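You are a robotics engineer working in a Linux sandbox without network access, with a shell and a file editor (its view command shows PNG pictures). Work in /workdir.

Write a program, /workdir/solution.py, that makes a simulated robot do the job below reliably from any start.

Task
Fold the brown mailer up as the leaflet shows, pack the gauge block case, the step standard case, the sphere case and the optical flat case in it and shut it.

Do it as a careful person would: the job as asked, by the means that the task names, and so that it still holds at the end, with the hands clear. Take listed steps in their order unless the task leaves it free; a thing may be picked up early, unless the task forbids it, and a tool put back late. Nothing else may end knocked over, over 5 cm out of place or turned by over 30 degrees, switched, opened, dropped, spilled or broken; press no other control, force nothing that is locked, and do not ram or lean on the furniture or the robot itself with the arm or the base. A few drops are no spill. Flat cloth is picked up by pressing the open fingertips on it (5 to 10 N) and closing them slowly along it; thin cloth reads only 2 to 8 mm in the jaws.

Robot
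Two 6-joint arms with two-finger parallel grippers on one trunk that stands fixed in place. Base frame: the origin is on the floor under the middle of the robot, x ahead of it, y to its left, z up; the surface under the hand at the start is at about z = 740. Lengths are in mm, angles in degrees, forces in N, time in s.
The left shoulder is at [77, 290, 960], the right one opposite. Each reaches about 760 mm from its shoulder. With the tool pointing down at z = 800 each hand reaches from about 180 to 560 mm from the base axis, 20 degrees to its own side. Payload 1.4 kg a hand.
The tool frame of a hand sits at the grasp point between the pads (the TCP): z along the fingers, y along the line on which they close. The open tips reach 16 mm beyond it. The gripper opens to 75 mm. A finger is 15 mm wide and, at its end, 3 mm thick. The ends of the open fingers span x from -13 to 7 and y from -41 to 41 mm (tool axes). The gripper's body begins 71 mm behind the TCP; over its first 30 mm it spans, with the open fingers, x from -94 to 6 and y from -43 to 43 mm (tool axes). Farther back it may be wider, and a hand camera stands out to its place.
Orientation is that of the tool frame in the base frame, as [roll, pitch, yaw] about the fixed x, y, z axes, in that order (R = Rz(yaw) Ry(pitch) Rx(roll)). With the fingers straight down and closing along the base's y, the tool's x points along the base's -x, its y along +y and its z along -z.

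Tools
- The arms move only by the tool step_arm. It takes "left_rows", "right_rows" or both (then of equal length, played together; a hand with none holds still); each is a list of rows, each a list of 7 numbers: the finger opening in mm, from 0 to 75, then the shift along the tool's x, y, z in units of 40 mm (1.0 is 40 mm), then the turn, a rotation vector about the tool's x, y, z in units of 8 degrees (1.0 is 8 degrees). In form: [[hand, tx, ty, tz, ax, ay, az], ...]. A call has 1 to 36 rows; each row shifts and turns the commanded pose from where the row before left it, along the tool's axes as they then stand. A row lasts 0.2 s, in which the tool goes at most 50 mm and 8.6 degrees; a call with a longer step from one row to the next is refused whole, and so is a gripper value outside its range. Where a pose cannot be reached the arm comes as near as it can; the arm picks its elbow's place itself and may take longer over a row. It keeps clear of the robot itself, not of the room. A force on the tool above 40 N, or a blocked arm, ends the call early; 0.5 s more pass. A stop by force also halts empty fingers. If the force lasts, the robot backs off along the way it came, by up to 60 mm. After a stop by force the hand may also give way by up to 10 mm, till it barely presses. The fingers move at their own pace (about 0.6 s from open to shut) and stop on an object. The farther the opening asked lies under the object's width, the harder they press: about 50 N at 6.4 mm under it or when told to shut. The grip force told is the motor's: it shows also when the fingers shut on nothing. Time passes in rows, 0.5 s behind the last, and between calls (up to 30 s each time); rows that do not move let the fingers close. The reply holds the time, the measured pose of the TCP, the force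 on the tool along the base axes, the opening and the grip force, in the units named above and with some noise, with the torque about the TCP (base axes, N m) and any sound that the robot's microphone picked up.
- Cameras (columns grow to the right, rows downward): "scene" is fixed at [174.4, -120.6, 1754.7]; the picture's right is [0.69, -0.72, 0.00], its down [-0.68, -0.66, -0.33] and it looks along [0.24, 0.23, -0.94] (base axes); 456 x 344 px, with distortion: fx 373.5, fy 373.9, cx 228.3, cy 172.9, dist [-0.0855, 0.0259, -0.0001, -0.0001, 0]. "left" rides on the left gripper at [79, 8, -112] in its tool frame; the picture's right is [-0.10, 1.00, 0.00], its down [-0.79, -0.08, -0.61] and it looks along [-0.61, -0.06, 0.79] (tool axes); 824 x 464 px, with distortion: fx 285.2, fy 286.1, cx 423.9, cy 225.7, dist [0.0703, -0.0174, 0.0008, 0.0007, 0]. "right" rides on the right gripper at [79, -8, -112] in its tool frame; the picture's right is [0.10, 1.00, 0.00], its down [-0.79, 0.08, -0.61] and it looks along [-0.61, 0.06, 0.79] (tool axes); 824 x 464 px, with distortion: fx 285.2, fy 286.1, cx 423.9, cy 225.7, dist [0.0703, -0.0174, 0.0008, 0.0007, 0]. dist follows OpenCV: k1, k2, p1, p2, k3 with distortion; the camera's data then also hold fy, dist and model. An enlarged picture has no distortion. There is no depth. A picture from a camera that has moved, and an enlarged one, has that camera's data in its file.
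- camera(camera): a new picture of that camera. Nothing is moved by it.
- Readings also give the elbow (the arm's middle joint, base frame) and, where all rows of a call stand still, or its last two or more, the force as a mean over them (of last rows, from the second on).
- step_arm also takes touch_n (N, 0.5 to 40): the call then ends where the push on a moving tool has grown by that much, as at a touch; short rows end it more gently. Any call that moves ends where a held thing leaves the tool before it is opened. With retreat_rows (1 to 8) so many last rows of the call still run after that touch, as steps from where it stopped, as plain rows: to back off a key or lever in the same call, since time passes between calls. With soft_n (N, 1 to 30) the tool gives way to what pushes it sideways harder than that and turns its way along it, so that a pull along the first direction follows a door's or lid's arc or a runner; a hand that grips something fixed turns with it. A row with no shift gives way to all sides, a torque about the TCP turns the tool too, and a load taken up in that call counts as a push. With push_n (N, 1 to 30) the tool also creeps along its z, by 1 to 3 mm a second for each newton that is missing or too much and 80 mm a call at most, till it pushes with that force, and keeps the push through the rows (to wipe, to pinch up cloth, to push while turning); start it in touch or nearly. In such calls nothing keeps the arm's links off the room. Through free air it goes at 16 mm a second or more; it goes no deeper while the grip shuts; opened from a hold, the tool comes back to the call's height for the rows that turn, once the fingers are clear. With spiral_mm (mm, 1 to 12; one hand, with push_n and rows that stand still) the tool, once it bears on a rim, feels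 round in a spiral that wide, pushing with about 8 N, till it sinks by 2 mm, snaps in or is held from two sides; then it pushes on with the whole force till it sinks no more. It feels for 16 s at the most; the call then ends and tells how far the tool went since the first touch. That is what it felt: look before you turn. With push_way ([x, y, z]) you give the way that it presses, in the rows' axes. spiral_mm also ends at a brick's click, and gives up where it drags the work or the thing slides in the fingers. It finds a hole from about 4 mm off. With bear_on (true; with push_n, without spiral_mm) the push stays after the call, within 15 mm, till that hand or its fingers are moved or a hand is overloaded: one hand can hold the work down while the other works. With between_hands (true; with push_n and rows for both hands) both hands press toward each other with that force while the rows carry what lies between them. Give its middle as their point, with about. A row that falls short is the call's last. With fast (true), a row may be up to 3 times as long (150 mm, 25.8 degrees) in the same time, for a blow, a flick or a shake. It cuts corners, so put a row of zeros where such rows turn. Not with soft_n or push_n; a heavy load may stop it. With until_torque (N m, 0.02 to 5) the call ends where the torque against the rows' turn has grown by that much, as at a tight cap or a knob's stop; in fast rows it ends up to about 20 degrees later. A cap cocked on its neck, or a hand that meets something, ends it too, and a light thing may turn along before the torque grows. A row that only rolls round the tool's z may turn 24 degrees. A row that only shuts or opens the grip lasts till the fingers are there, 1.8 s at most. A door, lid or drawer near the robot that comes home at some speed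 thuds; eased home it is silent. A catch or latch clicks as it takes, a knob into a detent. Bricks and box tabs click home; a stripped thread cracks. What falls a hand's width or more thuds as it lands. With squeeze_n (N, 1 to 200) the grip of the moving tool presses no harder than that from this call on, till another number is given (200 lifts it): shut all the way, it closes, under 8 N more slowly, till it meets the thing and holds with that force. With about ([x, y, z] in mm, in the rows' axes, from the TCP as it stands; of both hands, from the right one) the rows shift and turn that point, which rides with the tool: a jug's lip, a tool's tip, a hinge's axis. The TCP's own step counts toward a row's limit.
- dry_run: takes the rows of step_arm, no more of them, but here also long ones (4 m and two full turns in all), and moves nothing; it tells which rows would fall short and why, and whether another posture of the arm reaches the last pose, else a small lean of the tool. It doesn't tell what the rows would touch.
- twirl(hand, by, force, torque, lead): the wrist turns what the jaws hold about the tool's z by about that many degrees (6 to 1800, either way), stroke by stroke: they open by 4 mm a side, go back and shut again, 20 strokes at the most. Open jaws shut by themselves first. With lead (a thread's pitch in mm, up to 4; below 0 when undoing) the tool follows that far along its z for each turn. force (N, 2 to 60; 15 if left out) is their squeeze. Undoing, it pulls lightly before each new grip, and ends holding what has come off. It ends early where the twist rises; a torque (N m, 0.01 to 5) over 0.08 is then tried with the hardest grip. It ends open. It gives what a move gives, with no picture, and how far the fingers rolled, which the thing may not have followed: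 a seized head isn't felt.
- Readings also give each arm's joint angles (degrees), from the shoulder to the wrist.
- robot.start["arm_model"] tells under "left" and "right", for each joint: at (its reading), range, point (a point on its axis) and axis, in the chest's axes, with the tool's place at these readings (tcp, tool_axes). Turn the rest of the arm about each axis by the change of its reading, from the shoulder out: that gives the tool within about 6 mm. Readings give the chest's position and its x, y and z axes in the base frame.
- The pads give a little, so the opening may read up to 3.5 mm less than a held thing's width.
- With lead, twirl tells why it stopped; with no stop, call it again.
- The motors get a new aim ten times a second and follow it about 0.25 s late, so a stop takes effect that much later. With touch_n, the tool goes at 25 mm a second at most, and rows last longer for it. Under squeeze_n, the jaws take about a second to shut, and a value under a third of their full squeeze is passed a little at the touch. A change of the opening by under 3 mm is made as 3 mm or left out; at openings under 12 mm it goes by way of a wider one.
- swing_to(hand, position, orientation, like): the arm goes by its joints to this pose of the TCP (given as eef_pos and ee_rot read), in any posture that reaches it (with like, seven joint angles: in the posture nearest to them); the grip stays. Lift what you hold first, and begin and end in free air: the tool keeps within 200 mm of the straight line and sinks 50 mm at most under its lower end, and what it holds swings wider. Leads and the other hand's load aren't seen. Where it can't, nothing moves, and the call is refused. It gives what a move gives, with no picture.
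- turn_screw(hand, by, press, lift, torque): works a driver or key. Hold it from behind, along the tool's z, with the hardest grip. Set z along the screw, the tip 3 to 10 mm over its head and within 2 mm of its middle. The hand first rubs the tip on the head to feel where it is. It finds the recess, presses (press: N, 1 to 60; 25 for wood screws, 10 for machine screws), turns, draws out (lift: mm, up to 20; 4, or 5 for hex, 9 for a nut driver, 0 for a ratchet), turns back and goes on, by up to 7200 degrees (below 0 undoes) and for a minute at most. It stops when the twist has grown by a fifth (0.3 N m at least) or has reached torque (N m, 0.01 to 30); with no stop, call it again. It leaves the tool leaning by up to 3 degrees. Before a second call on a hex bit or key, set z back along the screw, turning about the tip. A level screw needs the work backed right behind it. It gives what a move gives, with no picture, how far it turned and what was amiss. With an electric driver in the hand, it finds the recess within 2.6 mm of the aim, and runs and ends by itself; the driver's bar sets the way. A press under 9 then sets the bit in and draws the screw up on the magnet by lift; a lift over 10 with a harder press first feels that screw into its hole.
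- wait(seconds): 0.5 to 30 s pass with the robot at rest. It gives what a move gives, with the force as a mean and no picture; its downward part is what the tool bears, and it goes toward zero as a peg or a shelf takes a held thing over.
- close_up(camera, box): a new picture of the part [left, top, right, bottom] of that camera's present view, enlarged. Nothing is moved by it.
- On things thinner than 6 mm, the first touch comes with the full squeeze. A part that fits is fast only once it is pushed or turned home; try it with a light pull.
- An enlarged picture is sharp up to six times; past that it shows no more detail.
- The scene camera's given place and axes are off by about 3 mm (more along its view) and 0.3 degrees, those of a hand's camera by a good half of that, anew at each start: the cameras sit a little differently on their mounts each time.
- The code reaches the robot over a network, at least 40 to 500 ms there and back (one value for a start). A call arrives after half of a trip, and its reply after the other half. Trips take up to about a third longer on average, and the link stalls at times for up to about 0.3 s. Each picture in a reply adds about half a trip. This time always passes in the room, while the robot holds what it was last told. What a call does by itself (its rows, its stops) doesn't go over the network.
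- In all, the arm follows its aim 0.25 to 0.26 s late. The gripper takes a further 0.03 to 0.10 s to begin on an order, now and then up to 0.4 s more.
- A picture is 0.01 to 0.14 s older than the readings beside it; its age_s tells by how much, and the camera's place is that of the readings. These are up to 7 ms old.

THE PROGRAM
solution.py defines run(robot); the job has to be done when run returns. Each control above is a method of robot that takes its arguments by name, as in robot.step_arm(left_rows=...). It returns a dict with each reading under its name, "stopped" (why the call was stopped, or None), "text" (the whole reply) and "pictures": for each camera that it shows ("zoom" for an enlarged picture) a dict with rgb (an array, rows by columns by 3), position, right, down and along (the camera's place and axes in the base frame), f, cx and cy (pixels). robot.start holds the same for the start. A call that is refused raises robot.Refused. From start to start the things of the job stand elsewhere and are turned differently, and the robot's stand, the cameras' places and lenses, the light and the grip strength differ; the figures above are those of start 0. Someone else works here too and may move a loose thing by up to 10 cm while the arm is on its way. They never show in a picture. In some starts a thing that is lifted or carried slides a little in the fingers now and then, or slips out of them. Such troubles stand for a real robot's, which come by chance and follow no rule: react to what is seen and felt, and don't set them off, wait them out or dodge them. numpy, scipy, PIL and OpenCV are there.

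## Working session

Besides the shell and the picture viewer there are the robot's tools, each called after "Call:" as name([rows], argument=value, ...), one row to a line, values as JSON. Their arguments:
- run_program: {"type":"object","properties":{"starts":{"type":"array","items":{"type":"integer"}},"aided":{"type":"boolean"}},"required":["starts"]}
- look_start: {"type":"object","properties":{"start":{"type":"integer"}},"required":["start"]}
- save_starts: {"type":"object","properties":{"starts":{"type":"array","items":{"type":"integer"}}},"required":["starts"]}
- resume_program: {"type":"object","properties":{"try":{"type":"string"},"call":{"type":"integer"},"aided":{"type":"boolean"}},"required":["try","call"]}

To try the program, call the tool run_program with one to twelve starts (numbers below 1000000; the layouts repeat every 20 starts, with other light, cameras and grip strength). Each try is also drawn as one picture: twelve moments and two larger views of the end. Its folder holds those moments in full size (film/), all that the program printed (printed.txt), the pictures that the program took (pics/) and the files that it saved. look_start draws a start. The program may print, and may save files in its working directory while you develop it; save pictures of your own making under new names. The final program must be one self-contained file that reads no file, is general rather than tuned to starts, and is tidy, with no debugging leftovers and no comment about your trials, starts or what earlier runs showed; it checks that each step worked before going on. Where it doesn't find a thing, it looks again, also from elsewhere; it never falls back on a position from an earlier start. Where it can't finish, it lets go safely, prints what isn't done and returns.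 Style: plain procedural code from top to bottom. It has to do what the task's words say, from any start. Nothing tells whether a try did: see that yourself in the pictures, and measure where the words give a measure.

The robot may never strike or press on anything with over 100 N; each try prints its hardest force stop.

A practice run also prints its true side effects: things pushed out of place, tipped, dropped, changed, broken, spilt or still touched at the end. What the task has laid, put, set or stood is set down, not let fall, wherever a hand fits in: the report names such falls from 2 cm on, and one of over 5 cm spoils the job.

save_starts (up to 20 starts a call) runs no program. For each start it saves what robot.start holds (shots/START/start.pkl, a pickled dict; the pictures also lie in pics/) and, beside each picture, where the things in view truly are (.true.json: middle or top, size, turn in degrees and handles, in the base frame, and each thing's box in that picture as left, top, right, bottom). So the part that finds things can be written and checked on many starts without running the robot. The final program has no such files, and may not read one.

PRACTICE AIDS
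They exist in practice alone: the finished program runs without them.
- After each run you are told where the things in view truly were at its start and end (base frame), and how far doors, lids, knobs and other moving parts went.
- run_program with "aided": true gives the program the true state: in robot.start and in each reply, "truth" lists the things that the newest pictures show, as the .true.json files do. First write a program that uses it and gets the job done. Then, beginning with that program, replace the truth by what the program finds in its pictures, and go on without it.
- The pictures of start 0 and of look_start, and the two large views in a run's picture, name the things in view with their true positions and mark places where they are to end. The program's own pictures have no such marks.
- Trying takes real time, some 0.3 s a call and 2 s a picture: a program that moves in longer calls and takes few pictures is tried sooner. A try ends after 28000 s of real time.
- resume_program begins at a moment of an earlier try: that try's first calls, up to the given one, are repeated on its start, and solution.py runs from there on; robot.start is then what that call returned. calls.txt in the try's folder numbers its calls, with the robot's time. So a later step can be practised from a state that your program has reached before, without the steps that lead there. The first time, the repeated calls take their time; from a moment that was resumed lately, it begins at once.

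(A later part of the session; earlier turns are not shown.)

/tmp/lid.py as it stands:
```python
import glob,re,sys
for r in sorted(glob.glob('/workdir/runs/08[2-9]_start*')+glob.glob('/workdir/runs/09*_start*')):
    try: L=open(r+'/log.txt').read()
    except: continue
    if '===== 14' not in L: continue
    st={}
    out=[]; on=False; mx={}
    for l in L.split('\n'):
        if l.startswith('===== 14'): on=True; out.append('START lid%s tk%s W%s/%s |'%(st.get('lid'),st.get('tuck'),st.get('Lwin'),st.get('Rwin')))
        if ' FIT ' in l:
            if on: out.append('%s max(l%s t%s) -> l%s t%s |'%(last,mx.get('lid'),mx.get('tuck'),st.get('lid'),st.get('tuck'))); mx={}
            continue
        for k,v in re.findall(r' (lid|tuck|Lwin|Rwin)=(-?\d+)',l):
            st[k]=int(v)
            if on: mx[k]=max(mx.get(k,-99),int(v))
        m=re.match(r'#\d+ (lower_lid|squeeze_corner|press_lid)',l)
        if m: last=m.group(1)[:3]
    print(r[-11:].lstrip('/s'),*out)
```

```bash
cd /workdir && rm -rf dev_ctx14 && cp -r dev dev_ctx14 && python3 /tmp/lid.py | tail -40; cat dev/dbg.py | head -120
```

```text
082_start22 START lid-2 tk72 W93/87 | low max(l90 t125) -> l90 t89 |
082_start25 START lid0 tk70 W88/93 | low max(l91 t131) -> l91 t88 |
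082_start6 START lid0 tk73 W94/96 | low max(l84 t125) -> l68 t104 | pre max(l92 t88) -> l92 t88 |
082_start7 START lid-1 tk74 W88/94 | low max(l91 t122) -> l91 t88 |
083_start14 START lidNone tkNone WNone/None | low max(l85 t75) -> l53 t66 | low max(l85 t72) -> l53 t66 | low max(l85 t72) -> l53 t64 | low max(l85 t72) -> l53 t60 | low max(l85 t71) -> l53 t60 | low max(l86 t70) -> l53 t60 |
084_start14 START lidNone tkNone WNone/None | squ max(l67 t150) -> l44 t91 | low max(l91 t118) -> l91 t91 |
085_start14 START lidNone tkNone WNone/None | low max(l91 t125) -> l91 t88 |
087_start12 START lid-2 tk73 W92/90 | low max(l91 t123) -> l91 t88 |
087_start28 START lid-2 tk73 W88/95 | low max(l91 t122) -> l91 t88 |
087_start29 START lid-2 tk71 W95/91 | low max(l91 t132) -> l91 t88 |
087_start30 START lid0 tk74 W92/94 | low max(l91 t127) -> l91 t88 |
087_start31 START lid-1 tk68 W90/94 | low max(l85 t123) -> l53 t68 | squ max(l64 t151) -> l50 t91 | low max(l91 t112) -> l78 t99 | pre max(l91 t91) -> l91 t91 | pre max(lNone tNone) -> l91 t91 |
087_start33 START lid-1 tk76 W89/91 | low max(l91 t119) -> l91 t88 |
087_start35 START lid-2 tk72 W90/90 | low max(l91 t134) -> l91 t88 |
087_start36 START lid-1 tk76 W93/91 | low max(l91 t127) -> l91 t88 |
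087_start37 START lid-1 tk68 W96/92 | low max(l85 t77) -> l53 t53 | squ max(l69 t147) -> l49 t88 | low max(l91 t120) -> l91 t90 |
087_start44 START lid-1 tk71 W91/92 | low max(l50 t138) -> l26 t82 | low max(l81 t129) -> l78 t100 | pre max(l82 t100) -> l76 t100 | pre max(l82 t99) -> l78 t99 | pre max(l82 t99) -> l78 t99 | pre max(l82 t99) -> l78 t99 | pre max(l82 t99) -> l78 t99 |
088_start3 START lid-1 tk59 W90/89 | low max(l91 t126) -> l91 t88 |
088_start38 START lid0 tk73 W91/96 | low max(l91 t130) -> l91 t88 |
088_start39 START lid-2 tk73 W86/92 | low max(l91 t124) -> l91 t88 |
088_start40 START lid0 tk74 W90/92 | low max(l91 t128) -> l91 t88 |
088_start41 START lid-1 tk69 W92/92 | low max(l91 t126) -> l91 t88 |
088_start42 START lid2 tk86 W90/94 | low max(l91 t127) -> l91 t88 |
088_start44 START lid-1 tk68 W91/91 | low max(l85 t75) -> l53 t58 | squ max(l69 t146) -> l52 t88 | low max(l91 t119) -> l91 t89 |
088_start45 START lid-2 tk75 W88/91 | low max(l91 t129) -> l91 t88 |
088_start46 START lid-2 tk72 W91/93 | low max(l91 t132) -> l91 t88 |
088_start47 START lid0 tk71 W95/95 | low max(l91 t123) -> l91 t88 |
088_start51 START lid0 tk70 W91/91 | low max(l40 t128) -> l17 t70 | low max(l56 t135) -> l29 t76 | squ max(l33 t101) -> l24 t74 | low max(l77 t76) -> l40 t76 | squ max(l51 t152) -> l33 t90 | low max(l91 t125) -> l78 t99 | pre max(l91 t100) -> l76 t100 |
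089_start34 START lid-1 tk74 W92/90 | low max(l91 t123) -> l91 t88 |
089_start37 START lid-2 tk69 W92/92 | low max(l91 t124) -> l91 t88 |
089_start43 START lid-2 tk72 W93/91 | low max(l91 t132) -> l91 t88 |
089_start44 START lid-1 tk74 W92/92 | low max(l91 t134) -> l91 t88 |
089_start48 START lid-1 tk75 W88/91 | low max(l91 t119) -> l91 t88 |
089_start49 START lid0 tk70 W95/94 | low max(l91 t126) -> l91 t88 |
089_start50 START lid-1 tk75 W92/88 | low max(l91 t134) -> l91 t88 |
089_start51 START lid0 tk70 W93/92 | low max(l92 t123) -> l92 t88 |
089_start52 START lid0 tk70 W92/96 | low max(l38 t130) -> l20 t71 | low max(lNone tNone) -> l20 t71 | low max(l91 t125) -> l91 t88 |
089_start53 START lid-1 tk69 W89/94 | low max(l91 t127) -> l91 t88 |
089_start55 START lid-1 tk77 W89/93 | low max(l91 t121) -> l91 t88 |
089_start56 START lid-2 tk59 W88/94 | low max(l91 t128) -> l91 t89 |


# ================= development helpers
import pickle, base64, time, zlib, sys, traceback
np.set_printoptions(precision=1, suppress=True, linewidth=200)
SHORT={'front wall':'front','back wall':'back','outer wall':'outer','inner wall':'inner','wall top':'top','lid wing':'wing','tuck flap':'tuck','lid flap':'tuck'}
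RAW=[]; CMDS=[]; LOGF=[]; LOG=[]; AIMS=[]
def log(*a):
    if not LOGF: LOGF.append(open('log.txt','w'))
    print(*a,file=LOGF[0]); LOGF[0].flush()
def truth():
    out={}
    for t in job.reply.get('truth',[]):
        n=t['name'].replace('brown mailer ','')
        for a,b in SHORT.items(): n=n.replace(a,b)
        out[n]=t
    return out
def abbr(k): return k if ' ' not in k else k[0].upper()+''.join(w[:2] if i<len(k.split())-2 else w[:3] for i,w in enumerate(k.split()[1:]))
SEEN={}
def changes():
    out=[]
    for k,v in sorted(truth().items()):
        if 'now' in v: val=np.array([v['now']]); txt='%s=%.0f'%(abbr(k),v['now'])
        elif 'centre' in v and (k=='brown mailer' or k.endswith('case')):
            val=np.r_[v['centre'],v['yaw'],v.get('tilt',0)]; txt='%s(%d,%d,%d,%d%s)'%('M' if k[0]=='b' else k[:2],*v['centre'][:2],v['centre'][2]-740,(v['yaw']+270)%360-180,' t%d'%v['tilt'] if v.get('tilt') else '')
        else: continue
        if np.abs(val-SEEN.get(k,0*val)).max()>1.4: SEEN[k]=val; out.append(txt)
    return ' '.join(out)
def save():
    pickle.dump((job.robot.count,{k:v for k,v in vars(job).items() if k not in ('robot','reply')}),open('ck_%d.pkl'%job.robot.count,'wb'))
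def caller():
    f=sys._getframe(2)
    while f.f_code.co_name in ('go','swing','pinch','<lambda>','work','split','steer','bear','travel'): f=f.f_back
    return f.f_code.co_name
def fmt(v): return '('+','.join('%.0f'%x for x in v)+')'
def status(hand):
    arm=job.arms[hand]; pt=arm.load[3:] if arm.load[3:].any() else TIP; M=getattr(job,'M',np.eye(4))
    T=invert(M)@where(hand); A=invert(M)@arm.aim
    return '%s%s e%s F%s o%.1f g%.0f'%(hand[0],fmt(carry(T,pt)),fmt(carry(T,pt)-carry(A,pt)),fmt(-M[:3,:3].T@job.reply[hand+'_force']),job.reply[hand+'_opening'],job.reply[hand+'_gripper_force'])
_move=move
def move(ways,*a,**k):
    r=_move(ways,*a,**k); c=caller()
    if c not in ('settle','calibrate'): log('#%d'%job.robot.count,c,*[status(h) for h in ways],changes())
    return r
_play=play
def play(commands,**k):
    r=_play(commands,**k); CMDS.append((job.robot.count,{h:(a.command,a.adrift) for h,a in job.arms.items()})); return r
_set_grip=set_grip
def set_grip(hand,*a,**k):
    r=_set_grip(hand,*a,**k); log('#%d'%job.robot.count,caller(),'grip',hand[0],job.reply[hand+'_opening'],changes()); return r
_command_for=command_for
def command_for(arm,T,load):
    AIMS.append((job.robot.count,getattr(job,'tag',''),arm is job.arms['left'],T,arm.grip)); return _command_for(arm,T,load)
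_look=look
def look(camera):
    v=_look(camera)
    LOG.append(dict(count=job.robot.count,camera=camera,position=list(v.picture['position']),C=v.C,truth=truth(),tag=caller(),M=getattr(job,'M',None),angles=dict(job.angles),opening=job.reply.get(camera+'_opening'),tints=dict(job.tints),cases=dict(job.cases)))
    return v
def xyz(M): return '(%.1f,%.1f,%.1f)'%(M[0,3],M[1,3],vector_of(M[:3,:3])[2])
_fit_mailer=fit_mailer
def fit_mailer(views,loose):
    t0=time.time(); _fit_mailer(views,loose); t=truth(); m=t.get('brown mailer')
    log('#%d'%job.robot.count,'FIT',xyz(job.M),'true'+fmt((*m['centre'][:2],m['yaw']+90)) if m else '','dis %.3f'%disagreement(views),
        *['%s=%.0f~%.0f%s'%(abbr(k),a,job.doubt[k],'[%.0f]'%t[k]['now'] if k in t else '') for k,a in job.angles.items() if k in job.doubt],'%.1fs'%(time.time()-t0))
_survey=survey
def survey(*a,**k):
    r=_survey(*a,**k); save(); return r
_label_height=label_height
def label_height(views):
    r=_label_height(views); log('LABEL %.1f'%r); return r
_glance=glance
def glance(hand):
    M=job.M; r=_glance(hand); log('#%d'%job.robot.count,'GLANCE',xyz(invert(M)@job.M),r); return r
_fit_errors=fit_errors
def fit_errors(arm):
    r=_fit_errors(arm)
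    if len(r)>1: log('CALIB',r,'e',arm.errors[:18],'seat',arm.seat[:2,3])
    return r
_fit_case=fit_case
def fit_case(view,name,*a):
    T,q=_fit_case(view,name,*a); t=truth().get(name)
    if caller()!='spot_case': log('#%d'%job.robot.count,'CASE',name[:6],caller(),T[:3,3],'%.0f tilt %.0f q %.2f'%(vector_of(T[:3,:3])[2],np.degrees(np.arccos(min(1,T[2,2]))),q),t and (t['centre'],t['yaw']+90,t['tilt']))
    return T,q
class Counting:
    def __init__(s,robot,count=0): s.robot=robot; s.start=robot.start; s.Refused=robot.Refused; s.count=count
    def __getattr__(s,name):
        f=getattr(s.robot,name)
        def g(**k):
            s.count+=1; r=f(**k)
            if name=='step_arm': RAW.append((s.count,{k:v for k,v in r.items() if k.startswith(('left_','right_'))},r.get('stopped')))
            if r.get('heard'): log('HEARD',s.count,r['heard'])
            if 'truth' in r and hasattr(job,'reply'): job.reply['truth']=r['truth']
            if r.get('stopped') and 'as was asked' not in r['stopped']: print(' STOPPED',s.count,r['stopped'][:110]); log('STOPPED',s.count,r['stopped'][:200])
            for key in r if not r.get('stopped') else ():
                if not ('joints allow' in key or 'times; it has' in key or 'mean force' in key or key in ('taken','stops so far','heard','t','stopped','text','pictures','truth','chest position','chest axes') or key.split('_')[-1] in ('pos','rot','force','torque','opening','joint angles','elbow')): log('NOTE',s.count,key,':',str(r[key])[:200])
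            return r
        return g
def restore(robot):
    count,state=pickle.loads(zlib.decompress(base64.b64decode(min(globals()['STATES'].items(),key=lambda kv:abs(kv[0]-robot.start['t']))[1])))
    job.barred=[]; vars(job).update(state)
    if not isinstance(state.get('locked'),dict): job.locked={h+' '+n:a for h in HANDS for n,a in LOCKED_SIDE.items() if job.angles.get(h+' outer',0)>80}; job.angles.update(job.locked)
    if 'edge' not in state and 'free' in state: job.edge=MAP_Y[70][job.free[70]>0].max()
    job.robot=Counting(robot,count); job.reply=robot.start
def steps(first=0,last=99):
    done=[]
    try:
        for k,(name,step,*args) in list(enumerate(STEPS))[first:last+1]:
            job.tag=name; log('=====',k,name,'call',job.robot.count); done.append('%d@%d'%(k,job.robot.count)); step(*args); save()
        print('DONE',*done)
    except Unfinished as e: print('FAILED',job.robot.count,e,*done)
    except Exception: print('CRASH',job.robot.count,traceback.format_exc()[-700:],*done)
    pickle.dump(LOG,open('views.pkl','wb')); pickle.dump(AIMS,open('aims.pkl','wb')); pickle.dump((RAW,CMDS),open('raw.pkl','wb'))
```

```bash
cd /workdir && cat dev/p1.py
```

```text
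"""Folds the brown mailer, packs the four cases in it and shuts it.

Frames: the world is the base frame with the table top at z = TABLE. The mailer's frame lies on the table under the
middle of its floor: u runs toward the lid, v to the left and w up. Lengths are in mm and angles in degrees.
"""
import re
from contextlib import suppress
from types import SimpleNamespace

import cv2
import numpy as np
from scipy.optimize import least_squares
from scipy.spatial.transform import Rotation

TABLE = 740.0
HANDS = ('left', 'right')
SIGN = {'left': 1, 'right': -1}
OTHER = {'left': 'right', 'right': 'left'}
UP = np.array([0.0, 0.0, 1.0])

job = SimpleNamespace()


class Unfinished(Exception):
    """A step did not work, and the job cannot go on."""


class Upset(Exception):
    """A hand was stopped in its work, which has to be begun anew."""


# ---------------------------------------------------------------- poses

def unit(v):
    v = np.asarray(v, float)
    return v / np.linalg.norm(v)


def pose(p, R=np.eye(3)):
    T = np.eye(4)
    T[:3, :3], T[:3, 3] = R, p
    return T


def invert(T):
    return pose(-T[:3, :3].T @ T[:3, 3], T[:3, :3].T)


def turn(axis, degrees):
    x, y, z = axis
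    c, s = np.cos(np.radians(degrees)), np.sin(np.radians(degrees))
    k = 1 - c
    return np.array([[c + x * x * k, x * y * k - z * s, x * z * k + y * s],
                     [y * x * k + z * s, c + y * y * k, y * z * k - x * s],
                     [z * x * k - y * s, z * y * k + x * s, c + z * z * k]])


def turn_of(vector):
    """The rotation of a rotation vector in degrees."""
    return cv2.Rodrigues(np.radians(np.asarray(vector, float)))[0]


def vector_of(R):
    return np.degrees(Rotation.from_matrix(R).as_rotvec())


def carry(T, X):
    return np.asarray(X, float) @ T[:3, :3].T + T[:3, 3]


def nudge(T, d):
    """T shifted and turned a little along its own axes."""
    return T @ pose(d[:3], turn_of(d[3:]))


def blend(A, B, s):
    return pose(A[:3, 3] * (1 - s) + B[:3, 3] * s, A[:3, :3] @ turn_of(vector_of(A[:3, :3].T @ B[:3, :3]) * s))


def apart(A, B):
    return np.linalg.norm(A[:3, 3] - B[:3, 3]), np.linalg.norm(vector_of(A[:3, :3].T @ B[:3, :3]))


def turn_about_up(yaw):
    return pose((0, 0, 0), turn(UP, yaw))


def on_table(x, y, yaw):
    return pose([x, y, TABLE], turn(UP, yaw))


def attitude(yaw=0.0, pitch=0.0, roll=0.0):
    """Fingers down; pitch points them away from the camera's side, roll toward the tool's +y."""
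    return turn(UP, yaw) @ turn((1, 0, 0), roll) @ turn((0, 1, 0), -pitch) @ np.diag([-1.0, 1.0, -1.0])


def tool_at(place, R, point=(0, 0, 16)):
    """The tool pose that puts a point of the tool at a place."""
    return pose(np.asarray(place, float) - R @ np.asarray(point, float), R)


# ---------------------------------------------------------------- arms

JOINTS = [0, 1, 3, 4, 5, 6]
STIFFNESS = np.radians([80.0, 80.0, 80.0, 10.0, 10.0, 10.0])     # N m a degree
STRETCHED = np.array([-180, -180, 24, -180, -180, -180])         # the elbow is never straightened further
FRICTION_LAG = np.array([0.1, 0.32, 0.19, 0.15, 0.25, 0.2])      # degrees
# The ways in which an arm differs from its readings: joint zeros, tool mount, base mount and sag under its weight.
USUAL_ERRORS = np.r_[np.zeros(16), 1.3, 0.0, 0.067, 0.0, 0.5, 0.72]
ERROR_SPREAD = np.r_[1, 1, 1, 2, 2, 2, 2, 2, 2, 0.4, 0.4, 1, 8, 8, 3, 0.5, 0.7, 1.2, 0.015, 0.02, 0.12, 0.15]


def make_arm(start, hand):
    model, chest = start['arm_model'][hand], np.array(start['chest position'])
    U, _, V = np.linalg.svd(np.array(model['tool_axes']).T)
    arm = SimpleNamespace(
        at=np.array(model['at'])[JOINTS], limits=np.array(model['range'])[JOINTS],
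        points=np.array(model['point'])[JOINTS] + chest, axes=np.array([unit(model['axis'][j]) for j in JOINTS]),
        tool=pose(np.array(model['tcp']) + chest, U @ V), errors=USUAL_ERRORS.copy(), bias=np.zeros(6),
        lag=np.zeros(6), seat=np.eye(4), grip=0, command=read_pose(start, hand),
        load=np.zeros(6), flex=np.zeros(6), views=[], adrift=False)
    arm.q = solve(arm, arm.command, arm.at)[0]
    arm.aim = true_pose(arm, arm.q)
    return arm


def read_pose(reply, hand):
    return pose(reply[hand + '_eef_pos'], Rotation.from_euler('xyz', reply[hand + '_ee_rot'], degrees=True).as_matrix())


def chain(arm, q):
    """The tool's pose as the motors tell it, with every joint's axis and a point on it."""
    R, p, axes, points = np.eye(3), np.zeros(3), [], []
    for axis, point, angle in zip(arm.axes, arm.points, q - arm.at):
        axes.append(R @ axis)
        points.append(R @ point + p)
        Q = turn(axis, angle)
        R, p = R @ Q, p + R @ (point - Q @ point)
    return pose(p, R) @ arm.tool, np.array(axes), np.array(points)


def jacobian(axes, points, place):
    return np.vstack([np.cross(axes, place - points).T, axes.T])


def weight_torques(arm, q):
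    T, axes, points = chain(arm, q)
    centres = np.array([points[0], points[1:3].mean(0), points[2:4].mean(0), points[4], points[5],
                        carry(T, [-44, 0, -85])])
    masses = np.array([0, 1.2, 1.0, 0.45, 0.35, 0.7])
    beyond = np.cumsum(masses[::-1])[::-1, None]
    levers = np.cumsum((centres * masses[:, None])[::-1], 0)[::-1] - points * beyond
    return (levers[:, 0] * axes[:, 1] - levers[:, 1] * axes[:, 0]) * 0.00981


def true_pose(arm, q, errors=None, torques=None):
    """Where the tool truly is at these joint readings."""
    e = arm.errors if errors is None else errors
    torques = weight_torques(arm, q) if torques is None else torques
    T = nudge(chain(arm, q + e[:6] + np.r_[0, e[18:22], 0] * torques)[0], e[6:12])
    middle = pose([400, 0, TABLE])
    return invert(nudge(middle, e[12:18]) @ invert(middle)) @ T


def solve(arm, T, q):
    """Joint readings for a pose as the motors tell it, and how far they fall short."""
    scale, low, high = np.array([1, 1, 1, 150, 150, 150.0]), np.maximum(arm.limits[:, 0], STRETCHED), arm.limits[:, 1]
    for _ in range(40):
        F, axes, points = chain(arm, q)
        miss = np.r_[T[:3, 3] - F[:3, 3], np.radians(vector_of(T[:3, :3] @ F[:3, :3].T))] * scale
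        if np.abs(miss).max() < 0.03:
            break
        J = jacobian(axes, points, F[:3, 3]) * scale[:, None]
        for _ in range(3):
            step = np.degrees(np.linalg.solve(J.T @ J + (25 + miss @ miss) * np.eye(6), J.T @ miss))
            J[:, (q <= low) & (step < 0) | (q >= high) & (step > 0)] = 0
        q = np.clip(q + step, low, high)
    return q, np.linalg.norm(miss)


def solve_true(arm, T, q):
    """Joint readings at which the tool truly lies at T, and how far they fall short."""
    for _ in range(3):
        before = q
        q, short = solve(arm, T @ invert(true_pose(arm, q)) @ chain(arm, q)[0], q)
        if np.abs(q - before).max() < 3:
            break
    return q, short


def room_in_joints(hand, T):
    """How many degrees the joints have left at a pose; below zero where it is out of reach."""
    arm = job.arms[hand]
    q, short = solve_true(arm, T, np.array([25.0, 45, 80, 45, 90, 0]))
    return -short if short > 0.5 else min((q - arm.limits[:, 0]).min(), (arm.limits[:, 1] - q).min(), q[2] - 12)


def ease(hand, T):
    """How well a pose suits the arm: the room in its joints, or less where the hand comes near the trunk or the shoulder."""
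    camera, wrist = carry(T, [(98, 0, -121), (-44, 0, -230)])
    gaps = camera[0] - 155, wrist[0] - 190, np.linalg.norm(camera[:2] - job.arms[hand].points[0, :2]) - 140
    return min(room_in_joints(hand, T), min(gaps) / 3)


def joints_now(hand):
    return solve(job.arms[hand], read_pose(job.reply, hand), np.array(job.reply[hand + '_joint angles'])[JOINTS])[0]


def where(hand):
    arm = job.arms[hand]
    return true_pose(arm, joints_now(hand) - arm.flex)


def command_for(arm, T, load):
    """Moves the arm's plan on to T. Gives the pose to command so that it gets there, pressing with the load."""
    q = solve_true(arm, T, arm.q)[0]
    arm.lag = np.clip(arm.lag + (q - arm.q) / 0.5, -1, 1)
    arm.q, arm.aim = q, T
    _, axes, points = chain(arm, q)
    push = jacobian(axes, points, carry(T, load[3:]))[:3].T @ load[:3] / 1000
    arm.flex = push * np.r_[0, arm.errors[18:22], 0]
    return chain(arm, np.clip(q + arm.bias + arm.lag * FRICTION_LAG + push / STIFFNESS + arm.flex, *arm.limits.T))[0]


def row_between(A, B, grip):
    D = invert(A) @ B
    return [float(x) for x in np.r_[grip, D[:3, 3] / 40, vector_of(D[:3, :3]) / 8]]


def move(ways, step=30.0, **options):
    """Takes each hand through its list of stops, together. A stop is a pose, or a pose with a force and the point of
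    the tool that is to exert it. Tells whether the hands got through without being stopped."""
    ways = {hand: way if isinstance(way, list) else [way] for hand, way in ways.items()}
    commands = {hand: [] for hand in ways}
    for i in range(max(map(len, ways.values()))):
        legs = {}
        for hand, way in ways.items():
            arm, stop = job.arms[hand], way[min(i, len(way) - 1)]
            T, load = (stop[0], np.r_[stop[1], stop[2]]) if isinstance(stop, tuple) else (stop, np.r_[0, 0, 0, arm.load[3:]])
            legs[hand] = arm.aim, T, np.r_[arm.load[:3], arm.load[3:] if arm.load[:3].any() else load[3:]], load
            arm.load = load
        count = 1
        for A, B, before, after in legs.values():
            far, turned = apart(A, B)
            count = max(count, int(np.ceil(max(far / step, turned / min(6.5, step / 2), np.linalg.norm(after[:3] - before[:3]) / min(5, step / 3)))))
        for hand, (A, B, before, after) in legs.items():
            for s in np.arange(1, count + 1) / count:
                commands[hand].append(command_for(job.arms[hand], blend(A, B, s), before + (after - before) * s))
    return play(commands, **options)


def play(commands, **options):
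    """Sends the commanded poses as rows, cut to the length that a row may have. Where a row falls short and so ends its
    call, the next call goes on from there."""
    arms, ahead = {hand: job.arms[hand] for hand in commands}, list(zip(*commands.values()))
    for _ in range(16):
        poses = [[arm.command for arm in arms.values()]]
        for goal in ahead:
            pairs = list(zip(poses[-1], goal))
            count = int(max(max(apart(A, B)[0] / 48, apart(A, B)[1] / 8.3) for A, B in pairs)) + 1
            poses += [[blend(A, B, s) for A, B in pairs] for s in np.arange(1, count + 1) / count]
        rows = {hand + '_rows': [row_between(a[k], b[k], arm.grip) for a, b in zip(poses, poses[1:37])]
                for k, (hand, arm) in enumerate(arms.items())}
        job.reply = job.robot.step_arm(**rows, **options)
        job.heard += job.reply.get('heard', '')
        if job.reply['stopped']:
            for hand, arm in job.arms.items():
                arm.load, arm.flex, arm.adrift = np.zeros(6), np.zeros(6), True
                arm.command, arm.q, arm.aim = read_pose(job.reply, hand), joints_now(hand), where(hand)
            return False
        short = {key.split()[0]: int(number) for key, text in job.reply.items() if 'out of reach' in key
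                 for number in re.findall(r'\d+', text)[:1]}
        last = min([36, len(poses) - 1, *short.values()])
        for (hand, arm), command in zip(arms.items(), poses[last]):
            arm.command = read_pose(job.reply, hand) if hand in short and not arm.load[:3].any() else command
            arm.adrift |= bool(short)
        ahead = poses[last + 1:]
        if not ahead:
            break
    return True


def settle(*hands, within=1.0):
    """Works off what hands in free air lag behind their aims."""
    for _ in range(3):
        off = [hand for hand in hands if within < apart(where(hand), job.arms[hand].aim)[0] < 30]
        if not off:
            break
        for hand in off:
            arm = job.arms[hand]
            miss = arm.q + arm.flex - joints_now(hand)
            arm.bias = np.clip(arm.bias + 0.8 * miss, -1.2, 1.2)
            arm.lag = np.where(np.abs(miss) > 0.08, np.sign(miss), arm.lag)
        move({hand: job.arms[hand].aim for hand in off})


def set_grip(hand, opening, **options):
    arm = job.arms[hand]
    arm.grip = opening
    return play({hand: [arm.command]}, **options)


def resync(hand):
    """After a stop the commanded pose is known only roughly: commands it anew, in free air."""
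    arm = job.arms[hand]
    if arm.adrift:
        try:
            angles = Rotation.from_matrix(arm.command[:3, :3]).as_euler('xyz', degrees=True)
            job.reply = job.robot.swing_to(hand=hand, position=arm.command[:3, 3].tolist(), orientation=angles.tolist(),
                                           like=job.reply[hand + '_joint angles'])
            arm.adrift, arm.bias = False, np.zeros(6)
        except job.robot.Refused:
            pass


def travel(ways):
    """Moves hands through free air, to where they can find their bearings again."""
    move(ways, step=40)
    for hand in ways:
        resync(hand)
```

```bash
cd /workdir && cat dev/p2.py
```

```text
# ---------------------------------------------------------------- the mailer's shape

THICK = 3.0
CARGO = np.array([(u, v, w) for u in (-45, 50) for v in (-65, 65) for w in (3, 27)])     # where the cases come to lie
LABEL = np.array([(u, v, 0) for u in (126, 202) for v in (-60, 60)])                     # white, on the lid's outer face


def both_sides(half):
    return half + [(u, -v) for u, v in half[::-1]]


def make_panels():
    """For each panel: its parent, a point of its crease, the way out from the crease and its outline in the blank."""
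    panels = {
        'floor': (None, (0, 0), (1, 0), both_sides([(-54, 88.2), (54, 88.2)])),
        'front': ('floor', (-54, 0), (-1, 0),
                  both_sides([(-100.3, 0.1), (-102.3, 6.3), (-106, 9.8), (-111.1, 11.2), (-111.1, 85), (-54, 85)])),
        'back': ('floor', (54, 0), (1, 0), both_sides([(54, 85), (112.2, 85)])),
        'lid': ('back', (112, 0), (1, 0), both_sides([(112.2, 77.3), (216.7, 77.3)])),
        'tuck': ('lid', (216.5, 0), (1, 0),
                 both_sides([(216.7, 72), (246, 72), (254.4, 70.3), (261.7, 65.4), (266.3, 58.4), (268.1, 50)]))}
    ear = [(57.3, 85), (57.3, 129.9), (61.3, 134), (93.4, 134), (107.5, 109.5), (109.2, 85)]
    paired = {
        'front ear': ('front', 85, [(-u, v) for u, v in ear]),
        'back ear': ('back', 85, ear),
        'outer': ('floor', 88.2, [(-53.8, 88.2), (-55.1, 95), (-55, 146.3), (55, 146.3), (55.1, 95), (53.8, 88.2)]),
        'top': ('outer', 146.3, [(-51, 146.3), (-50.5, 153), (50.5, 153), (51, 146.3)]),
        'inner': ('top', 153, [(-50.5, 153), (-47.7, 208), (-39, 208), (-36.6, 210.6), (-19.8, 210.6), (-17.3, 208),
                               (17.3, 208), (19.8, 210.6), (36.6, 210.6), (39, 208), (47.7, 208), (50.5, 153)]),
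        'wing': ('lid', 77, [(115.1, 77.3), (115.9, 84.5), (119.5, 92.7), (125.3, 100.5), (134.4, 109.2),
                             (147.5, 118.6), (159, 125.3), (192.5, 125.3), (209.9, 77.3)])}
    for side, s in SIGN.items():
        for name, (parent, v, outline) in paired.items():
            panels[side + ' ' + name] = (parent if parent in panels else side + ' ' + parent, (0, s * v), (0, s),
                                         [(a, s * b) for a, b in outline])
    return panels


def make_rim():
    """Points along the rim of every panel but for its own crease: their places, the rim's direction and the panel's number."""
    places, ways, owners = [], [], []
    for k, (parent, crease, out, outline) in enumerate(PANELS.values()):
        corners = np.array(outline, float)
        for a, b in zip(corners, np.roll(corners, -1, 0)):
            count = 0 if parent and ((a + b) / 2 - crease) @ out < 1 else int(np.linalg.norm(b - a) / 5)
            for s in (np.arange(count) + 0.5) / max(count, 1):
                places.append([*(a + (b - a) * s), 0])
                ways.append([*unit(b - a), 0])
                owners.append(k)
    return np.array(places), np.array(ways), np.array(owners)


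def make_outline(name):
    corners = np.array(PANELS[name][3], float)
    return np.vstack([np.linspace(a, b, max(1, int(np.linalg.norm(b - a) / 15)), endpoint=False)
                      for a, b in zip(corners, np.roll(corners, -1, 0))])


PANELS = make_panels()
NAMES = list(PANELS)
RIM, RIM_WAY, RIM_OWNER = make_rim()
OUTLINES = [make_outline(name) for name in NAMES]
OUTLINE = np.vstack([np.c_[outline, np.full(len(outline), THICK / 2)] for outline in OUTLINES])
OUTLINE_OWNER = np.repeat(np.arange(len(NAMES)), [len(outline) for outline in OUTLINES])


def panel_frames(angles):
    """Where each panel's flat coordinates go, in the mailer's frame, at these crease angles."""
    frames = {'floor': np.eye(4)}
    for name in NAMES[1:]:
        parent, crease, out, _ = PANELS[name]
        R, c = turn((out[1], -out[0], 0), angles.get(name, 0.0)), np.array([*crease, THICK / 2])
        frames[name] = frames[parent] @ pose(c - R @ c, R)
    return frames


# ---------------------------------------------------------------- pictures

def camera_pose(picture):
    U, _, V = np.linalg.svd(np.array([picture['right'], picture['down'], picture['along']], float).T)
    return pose(picture['position'], U @ V)


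def to_pixels(picture, X):
    """Pixels of points given in the camera's frame."""
    depth = np.maximum(X[..., 2], 1e-3)
    x, y = X[..., 0] / depth, X[..., 1] / depth
    if 'dist' in picture:
        k1, k2, p1, p2, _ = picture['dist']
        r2 = np.minimum(x * x + y * y, 3.5)
        g = 1 + k1 * r2 + k2 * r2 * r2
        x, y = x * g + 2 * p1 * x * y + p2 * (r2 + 2 * x * x), y * g + p1 * (r2 + 2 * y * y) + 2 * p2 * x * y
    return np.clip(np.stack([picture['f'] * x + picture['cx'], picture.get('fy', picture['f']) * y + picture['cy']], -1),
                   -5000, 5000)


def sample(image, pixels):
    return cv2.remap(image, pixels[..., 0].astype(np.float32), pixels[..., 1].astype(np.float32), cv2.INTER_LINEAR,
                     borderMode=cv2.BORDER_REPLICATE)


def fill_hull(image, pixels, value=1):
    cv2.fillConvexPoly(image, cv2.convexHull(np.round(pixels * 8).astype(np.int32)), value, shift=3)


def hand_shape(opening):
    """The corners of the two fingers and of the gripper's body, in the tool's frame."""
    finger = ((-6, 16, 3), (-22, -8, 8), (-52, -35, 18), (-90, -62, 27))
    fingers = [[(x, s * (opening / 2 + y), z) for far, z, thick in finger for x in (far, 6) for y in (0, thick)] for s in (1, -1)]
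    return fingers + [[(x, y, z) for x in (-94, 10) for y in (-54, 54) for z in (-60, -100)]]


def make_view(camera, picture, C, hidden):
    """A picture with its camera's pose and its colours, taken against those of the table top."""
    image = cv2.GaussianBlur(picture['rgb'].astype(np.float32), (0, 0), 0.8) + 2
    logs = np.log(image)
    warm, green, light = logs[..., 0] - logs[..., 2], logs[..., 1] - (logs[..., 0] + logs[..., 2]) / 2, image.mean(2)
    if camera not in job.tints:
        bright = light > 0.6 * np.percentile(light, 85)
        table = bright & (warm < np.percentile(warm[bright], 8) + 0.1)
        job.tints[camera] = [np.median(colour[table]) for colour in (warm, green, light)]
    warm, green, light = warm - job.tints[camera][0], green - job.tints[camera][1], light / job.tints[camera][2] * ~hidden
    card = (warm > 0.47) & (np.abs(green) < 0.14) & (light > 0.15)
    bare = (warm < 0.4) & (light > 0.5)
    evidence = cv2.resize(card.astype(np.float32) - bare, None, fx=0.25, fy=0.25, interpolation=cv2.INTER_AREA)
    return SimpleNamespace(picture=picture, C=C, warm=warm, green=green, light=light, card=card, bare=bare, evidence=evidence)


def look(camera):
    picture = job.robot.camera(camera=camera)['pictures'][camera]
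    hidden = np.zeros(picture['rgb'].shape[:2], np.uint8)
    if camera == 'scene':
        return make_view(camera, picture, camera_pose(picture), hidden > 0)
    mount = invert(read_pose(job.reply, camera)) @ camera_pose(picture) @ job.arms[camera].seat
    for part in hand_shape(job.reply[camera + '_opening']):
        fill_hull(hidden, to_pixels(picture, carry(invert(mount), part)))
    view = make_view(camera, picture, where(camera) @ mount, cv2.dilate(hidden, np.ones((9, 9), np.uint8)) > 0)
    view.mount = mount
    return view


def climb(score, start, steps, halvings):
    """Searches from start for the highest score, in ever smaller steps along each axis."""
    x, best = np.array(start, float), score(np.array(start, float))
    for scale in 0.5 ** np.arange(halvings + 1):
        for _ in range(8):
            before = best
            for step in np.vstack([np.diag(steps), -np.diag(steps)]) * scale:
                value = score(x + step)
                if value > best:
                    x, best = x + step, value
            if best == before:
                break
    return x, best


# ---------------------------------------------------------------- finding the mailer

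def silhouette(picture, frames):
    """The rim points on the mailer's outline, for panel frames in the camera's frame: their flat places, panels,
    pixels and outward normals."""
    rows, columns = picture['rgb'].shape[:2]
    mask = np.zeros((rows, columns), np.uint8)
    for T, outline in zip(frames, OUTLINES):
        for w in (0, THICK / 2, THICK):
            X = carry(T, np.c_[outline, np.full(len(outline), w)])
            if (X[:, 2] > 10).sum() > 2:
                cv2.fillPoly(mask, [np.round(to_pixels(picture, X[X[:, 2] > 10]) * 8).astype(np.int32)], 1, shift=3)
    middle = RIM + [0, 0, THICK / 2]
    X = placed(frames, middle, RIM_OWNER)
    pixels = to_pixels(picture, X)
    along = to_pixels(picture, placed(frames, middle + RIM_WAY, RIM_OWNER)) - pixels
    size = np.linalg.norm(along, axis=1)
    normals = np.c_[along[:, 1], -along[:, 0]] / np.maximum(size, 1e-6)[:, None]
    ok = ((X[:, 2] > 30) & (np.hypot(X[:, 0], X[:, 1]) < 1.7 * X[:, 2]) & (pixels > 5).all(1)
          & (pixels < [columns - 6, rows - 6]).all(1) & (size > 0.25 * picture['f'] / np.maximum(X[:, 2], 1)))
    rise = ((to_pixels(picture, placed(frames, RIM + [0, 0, THICK], RIM_OWNER)) - pixels) * normals).sum(1)
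    ahead, behind = [sample(mask, (pixels + s * (np.abs(rise) + 2.5)[:, None] * normals)[None])[0] for s in (1, -1)]
    ok &= ahead != behind
    outward = np.where(ahead < behind, 1, -1)
    places = np.c_[RIM[:, :2], np.where(rise * outward > 0, THICK, 0)]
    return (places[ok], RIM_OWNER[ok], to_pixels(picture, placed(frames, places, RIM_OWNER))[ok],
            (normals * outward[:, None])[ok])


def placed(frames, places, owners):
    return np.einsum('nij,nj->ni', frames[owners, :3, :3], places) + frames[owners, :3, 3]


def find_edges(view, pixels, normals, reach):
    """How far along each normal the card gives way to a lit background, and whether it does."""
    s = np.arange(-reach - 3, reach + 3.01, 0.5)
    line = pixels[:, None] + s[None, :, None] * normals[:, None]
    warm, light, green = sample(view.warm, line), sample(view.light, line), sample(view.green, line)
    inside, outside, slope, s = warm[:, :-12], warm[:, 12:], warm[:, 4:-8] - warm[:, 8:-4], s[6:-6]
    ok = (inside > 0.4) & (outside < 0.4) & (inside - outside > 0.25) & (light[:, 12:] > 0.45) & (green[:, :-12] > -0.14)
    k = np.clip(np.argmax(np.where(ok, slope * (1 - 0.4 * np.abs(s) / reach), -1), 1), 1, len(s) - 2)
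    i = np.arange(len(pixels))
    a, b, c = slope[i, k - 1], slope[i, k], slope[i, k + 1]
    return s[k] + 0.5 * np.clip(0.5 * (a - c) / np.minimum(a - 2 * b + c, -1e-4), -1, 1), ok[i, k] & (b > 0.13)


def frames_of(M, angles):
    return M @ np.array(list(panel_frames(angles).values()))


def align(views, frames_at, start, spread, reaches):
    """Lays the outline on the card's edges. frames_at gives the panels' frames in each camera for a set of numbers,
    which are expected within spread of zero. Gives the numbers, how sure each is and the edges' misses."""
    x, doubt, misses = np.array(start, float), np.array(spread, float), np.zeros(0)
    for reach in reaches:
        edges = []
        for view, frames in zip(views, frames_at(x)):
            places, owners, pixels, normals = silhouette(view.picture, frames)
            off, ok = find_edges(view, pixels, normals, reach) if len(pixels) else (np.zeros(0), np.zeros(0, bool))
            edges.append((places[ok], owners[ok], normals[ok], ((pixels * normals).sum(1) + off)[ok]))

        def misses_at(x):
            return np.concatenate([(to_pixels(view.picture, placed(frames, places, owners)) * normals).sum(1) - goal
                                   for view, frames, (places, owners, normals, goal) in zip(views, frames_at(x), edges)])

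        misses = misses_at(x)
        J = np.array([misses_at(x + d) - misses for d in np.eye(len(x)) * 0.01]).T / 0.01
        for _ in range(4):
            weight = 1 / (1 + (misses * 4 / reach) ** 2) / (0.4 + reach / 8) ** 2
            covariance = np.linalg.inv(J.T @ (J * weight[:, None]) + np.diag(np.power(spread, -2.0)))
            step = -covariance @ (J.T @ (weight * misses) + x / np.square(spread))
            x, misses, doubt = x + step, misses + J @ step, np.sqrt(np.diag(covariance))
    return x, doubt, misses


def covered(view, frames):
    """The part of a view's evidence that the mailer covers: with its card (1) or its label (2)."""
    frames = invert(view.C) @ frames
    pixels, lid = to_pixels(view.picture, placed(frames, OUTLINE, OUTLINE_OWNER)), frames[NAMES.index('lid')]
    mask = np.zeros(view.evidence.shape, np.uint8)
    for outline in np.split(np.round((pixels - 1.5) * 2).astype(np.int32), np.cumsum([len(o) for o in OUTLINES[:-1]])):
        cv2.fillPoly(mask, [outline], 1, shift=3)
    if invert(lid)[2, 3] < 0:
        fill_hull(mask, (to_pixels(view.picture, carry(lid, LABEL)) - 1.5) / 4, 2)
    return mask


def agreement(views, M, angles):
    frames = frames_of(M, angles)
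    return sum(view.evidence[covered(view, frames) == 1].sum() for view in views)


def near_table(view):
    """The part of a view's evidence that shows the table on this side of the leaflet, whose drawings are brown too."""
    rows, columns = np.indices(view.evidence.shape) * 4
    rays = np.dstack([columns - view.picture['cx'], rows - view.picture['cy'], 0 * rows + view.picture['f']]) @ view.C[:3, :3].T
    return rays[..., 0] * (view.C[2, 3] - TABLE) < rays[..., 2] * (view.C[0, 3] - 630)


def disagreement(views):
    """The share of the mailer, as it is believed to be, that the views contradict."""
    frames, wrong, seen = frames_of(job.M, job.angles), 0, 1
    for view in views:
        mask, spot = covered(view, frames), np.ones((3, 3), np.uint8)
        core, around = cv2.erode(mask % 2, spot), (cv2.dilate(mask, spot, iterations=6) > 0) & (cv2.dilate(mask, spot) == 0)
        if 'left outer' in job.locked:
            fill_hull(core, (to_pixels(view.picture, carry(invert(view.C) @ job.M, CARGO)) - 1.5) / 4, 0)
        inside = view.evidence[core > 0]
        wrong += (inside < -0.5).sum() + (view.evidence[around & near_table(view)] > 0.9).sum()
        seen += (inside > 0.5).sum()
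    return wrong / seen if seen > 100 else 1.0


def moved(M, x):
    return M @ pose([x[0], x[1], 0], turn(UP, x[2]))


def search_mailer(views, reach, turns):
    """Tries places all round the one where the mailer was expected, and takes the best."""
    def score(x):
        return agreement(views, moved(job.M, x), job.angles)

    steps = np.arange(-reach, reach + 1, 40)
    tries = sorted(((u, v, yaw) for u in steps for v in steps for yaw in range(-turns, turns + 1, 20)), key=score)
    job.M = moved(job.M, max((climb(score, x, (16, 16, 8), 3) for x in tries[-4:]), key=lambda found: found[1])[0])


def fit_mailer(views, loose):
    """Fits the mailer's pose and creases to the views. The loose creases may be far from their expected angles."""
    loose = [name for name in loose if name not in job.locked]
    names = [name for name in dict.fromkeys([*loose, *job.angles]) if name not in job.locked]
    expected = np.array([job.angles.get(name, 0.0) for name in names])
    spread = np.r_[30, 30, 15, [30 if name in loose else 4 for name in names], np.full(2 * len(views), 0.12)]
    count = 3 + len(names)

    def state(x):
        return moved(job.M, x), {**job.locked, **dict(zip(names, expected + x[3:]))}

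    def score(x):
        return agreement(views, *state(x)) - 2 * np.square(x / spread[:len(x)]).sum()

    def frames_at(x):
        frames = frames_of(*state(x[:count]))
        return [invert(nudge(view.C, np.r_[0, 0, 0, tilt, 0])) @ frames for view, tilt in zip(views, x[count:].reshape(-1, 2))]

    x = np.zeros(count)
    for _ in range(2):
        x[:3] = climb(lambda shift: score(np.r_[shift, x[3:]]), x[:3], (8, 8, 4), 2)[0]
        for k in range(3, 3 + len(loose)):
            x[k] = max(np.arange(-10, 106, 5) - expected[k - 3], key=lambda a: score(np.r_[x[:k], a, x[k + 1:]]))
    x, doubt, _ = align(views, frames_at, np.r_[x, np.zeros(2 * len(views))], spread, (10, 6, 4, 3))
    job.M, job.angles = state(x[:count])
    job.doubt = dict(zip(names, doubt[3:]))


def glance(hand):
    """Corrects the mailer's pose by a picture from where the hand is. Tells whether it lies where it was thought to."""
    view = look(hand)
    x = align([view], lambda x: [invert(view.C) @ frames_of(moved(job.M, x), job.angles)], np.zeros(3), (2, 2, 0.4), (10, 6, 4))[0]
    job.M = moved(job.M, x)
    return disagreement([view]) < 0.1


# ---------------------------------------------------------------- calibration

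def place_camera(view):
    """The camera's pose as the outline of the flat blank shows it, or None."""
    frames = frames_of(job.M, {})
    _, _, pixels, normals = silhouette(view.picture, invert(view.C) @ frames)
    if len(pixels) < 60:
        return None
    steps = np.arange(-48, 49, 3.0)
    shifts = np.stack(np.meshgrid(steps, steps), -1).reshape(-1, 1, 2)
    card, bare = [cv2.GaussianBlur(mask.astype(np.float32), (0, 0), 3) for mask in (view.card, view.bare)]
    score = (sample(card, pixels - 6 * normals + shifts) * sample(bare, pixels + 6 * normals + shifts)).sum(1)
    dx, dy = np.degrees(shifts[np.argmax(score), 0] / view.picture['f']) * 0.85
    x, _, misses = align([view], lambda x: [invert(nudge(view.C, x)) @ frames], (0, 0, 0, dy, -dx, 0),
                         (20, 20, 20, 5, 5, 5), (16, 12, 8, 6, 4, 3))
    good = np.abs(misses) < 1
    return nudge(view.C, x) if good.sum() > 70 and good.mean() > 0.75 else None


def camera_shift(views):
    """How the camera sits off its told place, from where the tip of the shut fingers shows in these views."""
    tip = carry(invert(views[0].mount), (6, 0, 16))
    expected = to_pixels(views[0].picture, tip)
    grid = np.stack(np.meshgrid(np.arange(-220, 221), np.arange(-180, 261)), -1) / 8 + expected
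    grey = np.percentile([sample(view.picture['rgb'].mean(2).astype(np.float32), grid) for view in views], 70, axis=0)
    dark = grey < (np.median(grey[:20]) + np.percentile(grey[-40:], 10)) / 2
    top = np.argmax(dark.sum(1) > 24)
    off = np.array([grid[top + 24:top + 80][dark[top + 24:top + 80]][:, 0].mean(), grid[top, 0, 1]]) - expected
    return pose(np.r_[-off * tip[2] / views[0].picture['f'], 0]) if np.abs(off).max() < 18 else np.eye(4)


def parked(hand):
    return pose([300, SIGN[hand] * 300, 985], attitude())


def fit_errors(arm):
    """Fits the arm's errors to the poses that its camera saw. Gives each view's miss in mm."""
    torques = [weight_torques(arm, q) for q, _ in arm.views]

    def misses(x):
        errors = USUAL_ERRORS + x * ERROR_SPREAD
        offs = [invert(true_pose(arm, q, errors, t)) @ T for (q, T), t in zip(arm.views, torques)]
        return np.concatenate([np.r_[D[:3, 3] / 0.7, cv2.Rodrigues(D[:3, :3])[0].ravel() * 400] for D in offs] + [x * 0.5])

    found = least_squares(misses, (arm.errors - USUAL_ERRORS) / ERROR_SPREAD, loss='soft_l1', f_scale=2.0, max_nfev=30,
                          diff_step=1e-3)
    arm.errors = USUAL_ERRORS + found.x * ERROR_SPREAD
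    arm.aim = true_pose(arm, arm.q)
    return np.linalg.norm(found.fun[:-len(found.x)].reshape(-1, 6)[:, :3], axis=1) * 0.7


def calibrate(hand):
    """Looks at the flat blank from the postures that the job uses, and learns where the hand truly is."""
    arm, s = job.arms[hand], SIGN[hand]
    arm.views, arm.grip, views = [], 0, []
    stops = [(-20, 110, 170, 0, 10, 0), (-60, 170, 90, 10, 0, -20), (0, 170, 80, -60, 10, 0), (10, 150, 120, -85, 40, 10),
             (70, 120, 100, -100, 25, 0), (130, 60, 130, -70, 10, 15), (40, 0, 90, -30, 0, 20), (-30, -40, 110, -10, 25, -15),
             (-80, 10, 80, 20, 20, 0), (-60, 60, 70, -80, 30, -15), (0, 90, 70, -90, 0, 15), (20, 220, 195, -15, 5, 0)]
    for u, v, w, yaw, pitch, roll in stops:
        T = pose(job.M[:3, 3]) @ tool_at([u, s * v, w], attitude(s * yaw, pitch, s * roll))
        if ease(hand, T) < 3:
            continue
        travel({hand: [T, T]})
        views.append(look(hand))
        C = place_camera(views[-1])
        if C is not None:
            arm.views.append((joints_now(hand), C @ invert(views[-1].mount)))
            if len(arm.views) == 1:
                fit_errors(arm)
    travel({hand: parked(hand)})
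    if len(arm.views) < 5:
        return False
    shift, mount = camera_shift(views), views[0].mount
    arm.seat = arm.seat @ shift
    arm.views = [(q, T @ mount @ invert(mount @ shift)) for q, T in arm.views]
    misses = fit_errors(arm)
    while misses.max() > 3 and len(arm.views) > 6:
        del arm.views[np.argmax(misses)]
        misses = fit_errors(arm)
    return np.sort(misses)[-2] < 3


def find_blank(known=False):
    """Finds the flat blank and calibrates both arms on it. It has to lie still from the first picture to the last."""
    for _ in range(4):
        travel({hand: [parked(hand)] * 2 for hand in HANDS})
        if not known:
            job.M = on_table(400, 0, 0)
            views = [look(camera) for camera in (*HANDS, 'scene')]
            search_mailer(views, 200, 60)
            fit_mailer(views[2:], ())
        if all(calibrate(hand) for hand in HANDS):
            before = job.M
            move({'left': [parked('left')] * 2})
            fit_mailer([look('left')], ())
            if apart(before, job.M)[0] < 6 and apart(before, job.M)[1] < 1.5:
                job.M = before
                return
        known = False
    raise Unfinished('the flat mailer was not found')
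```

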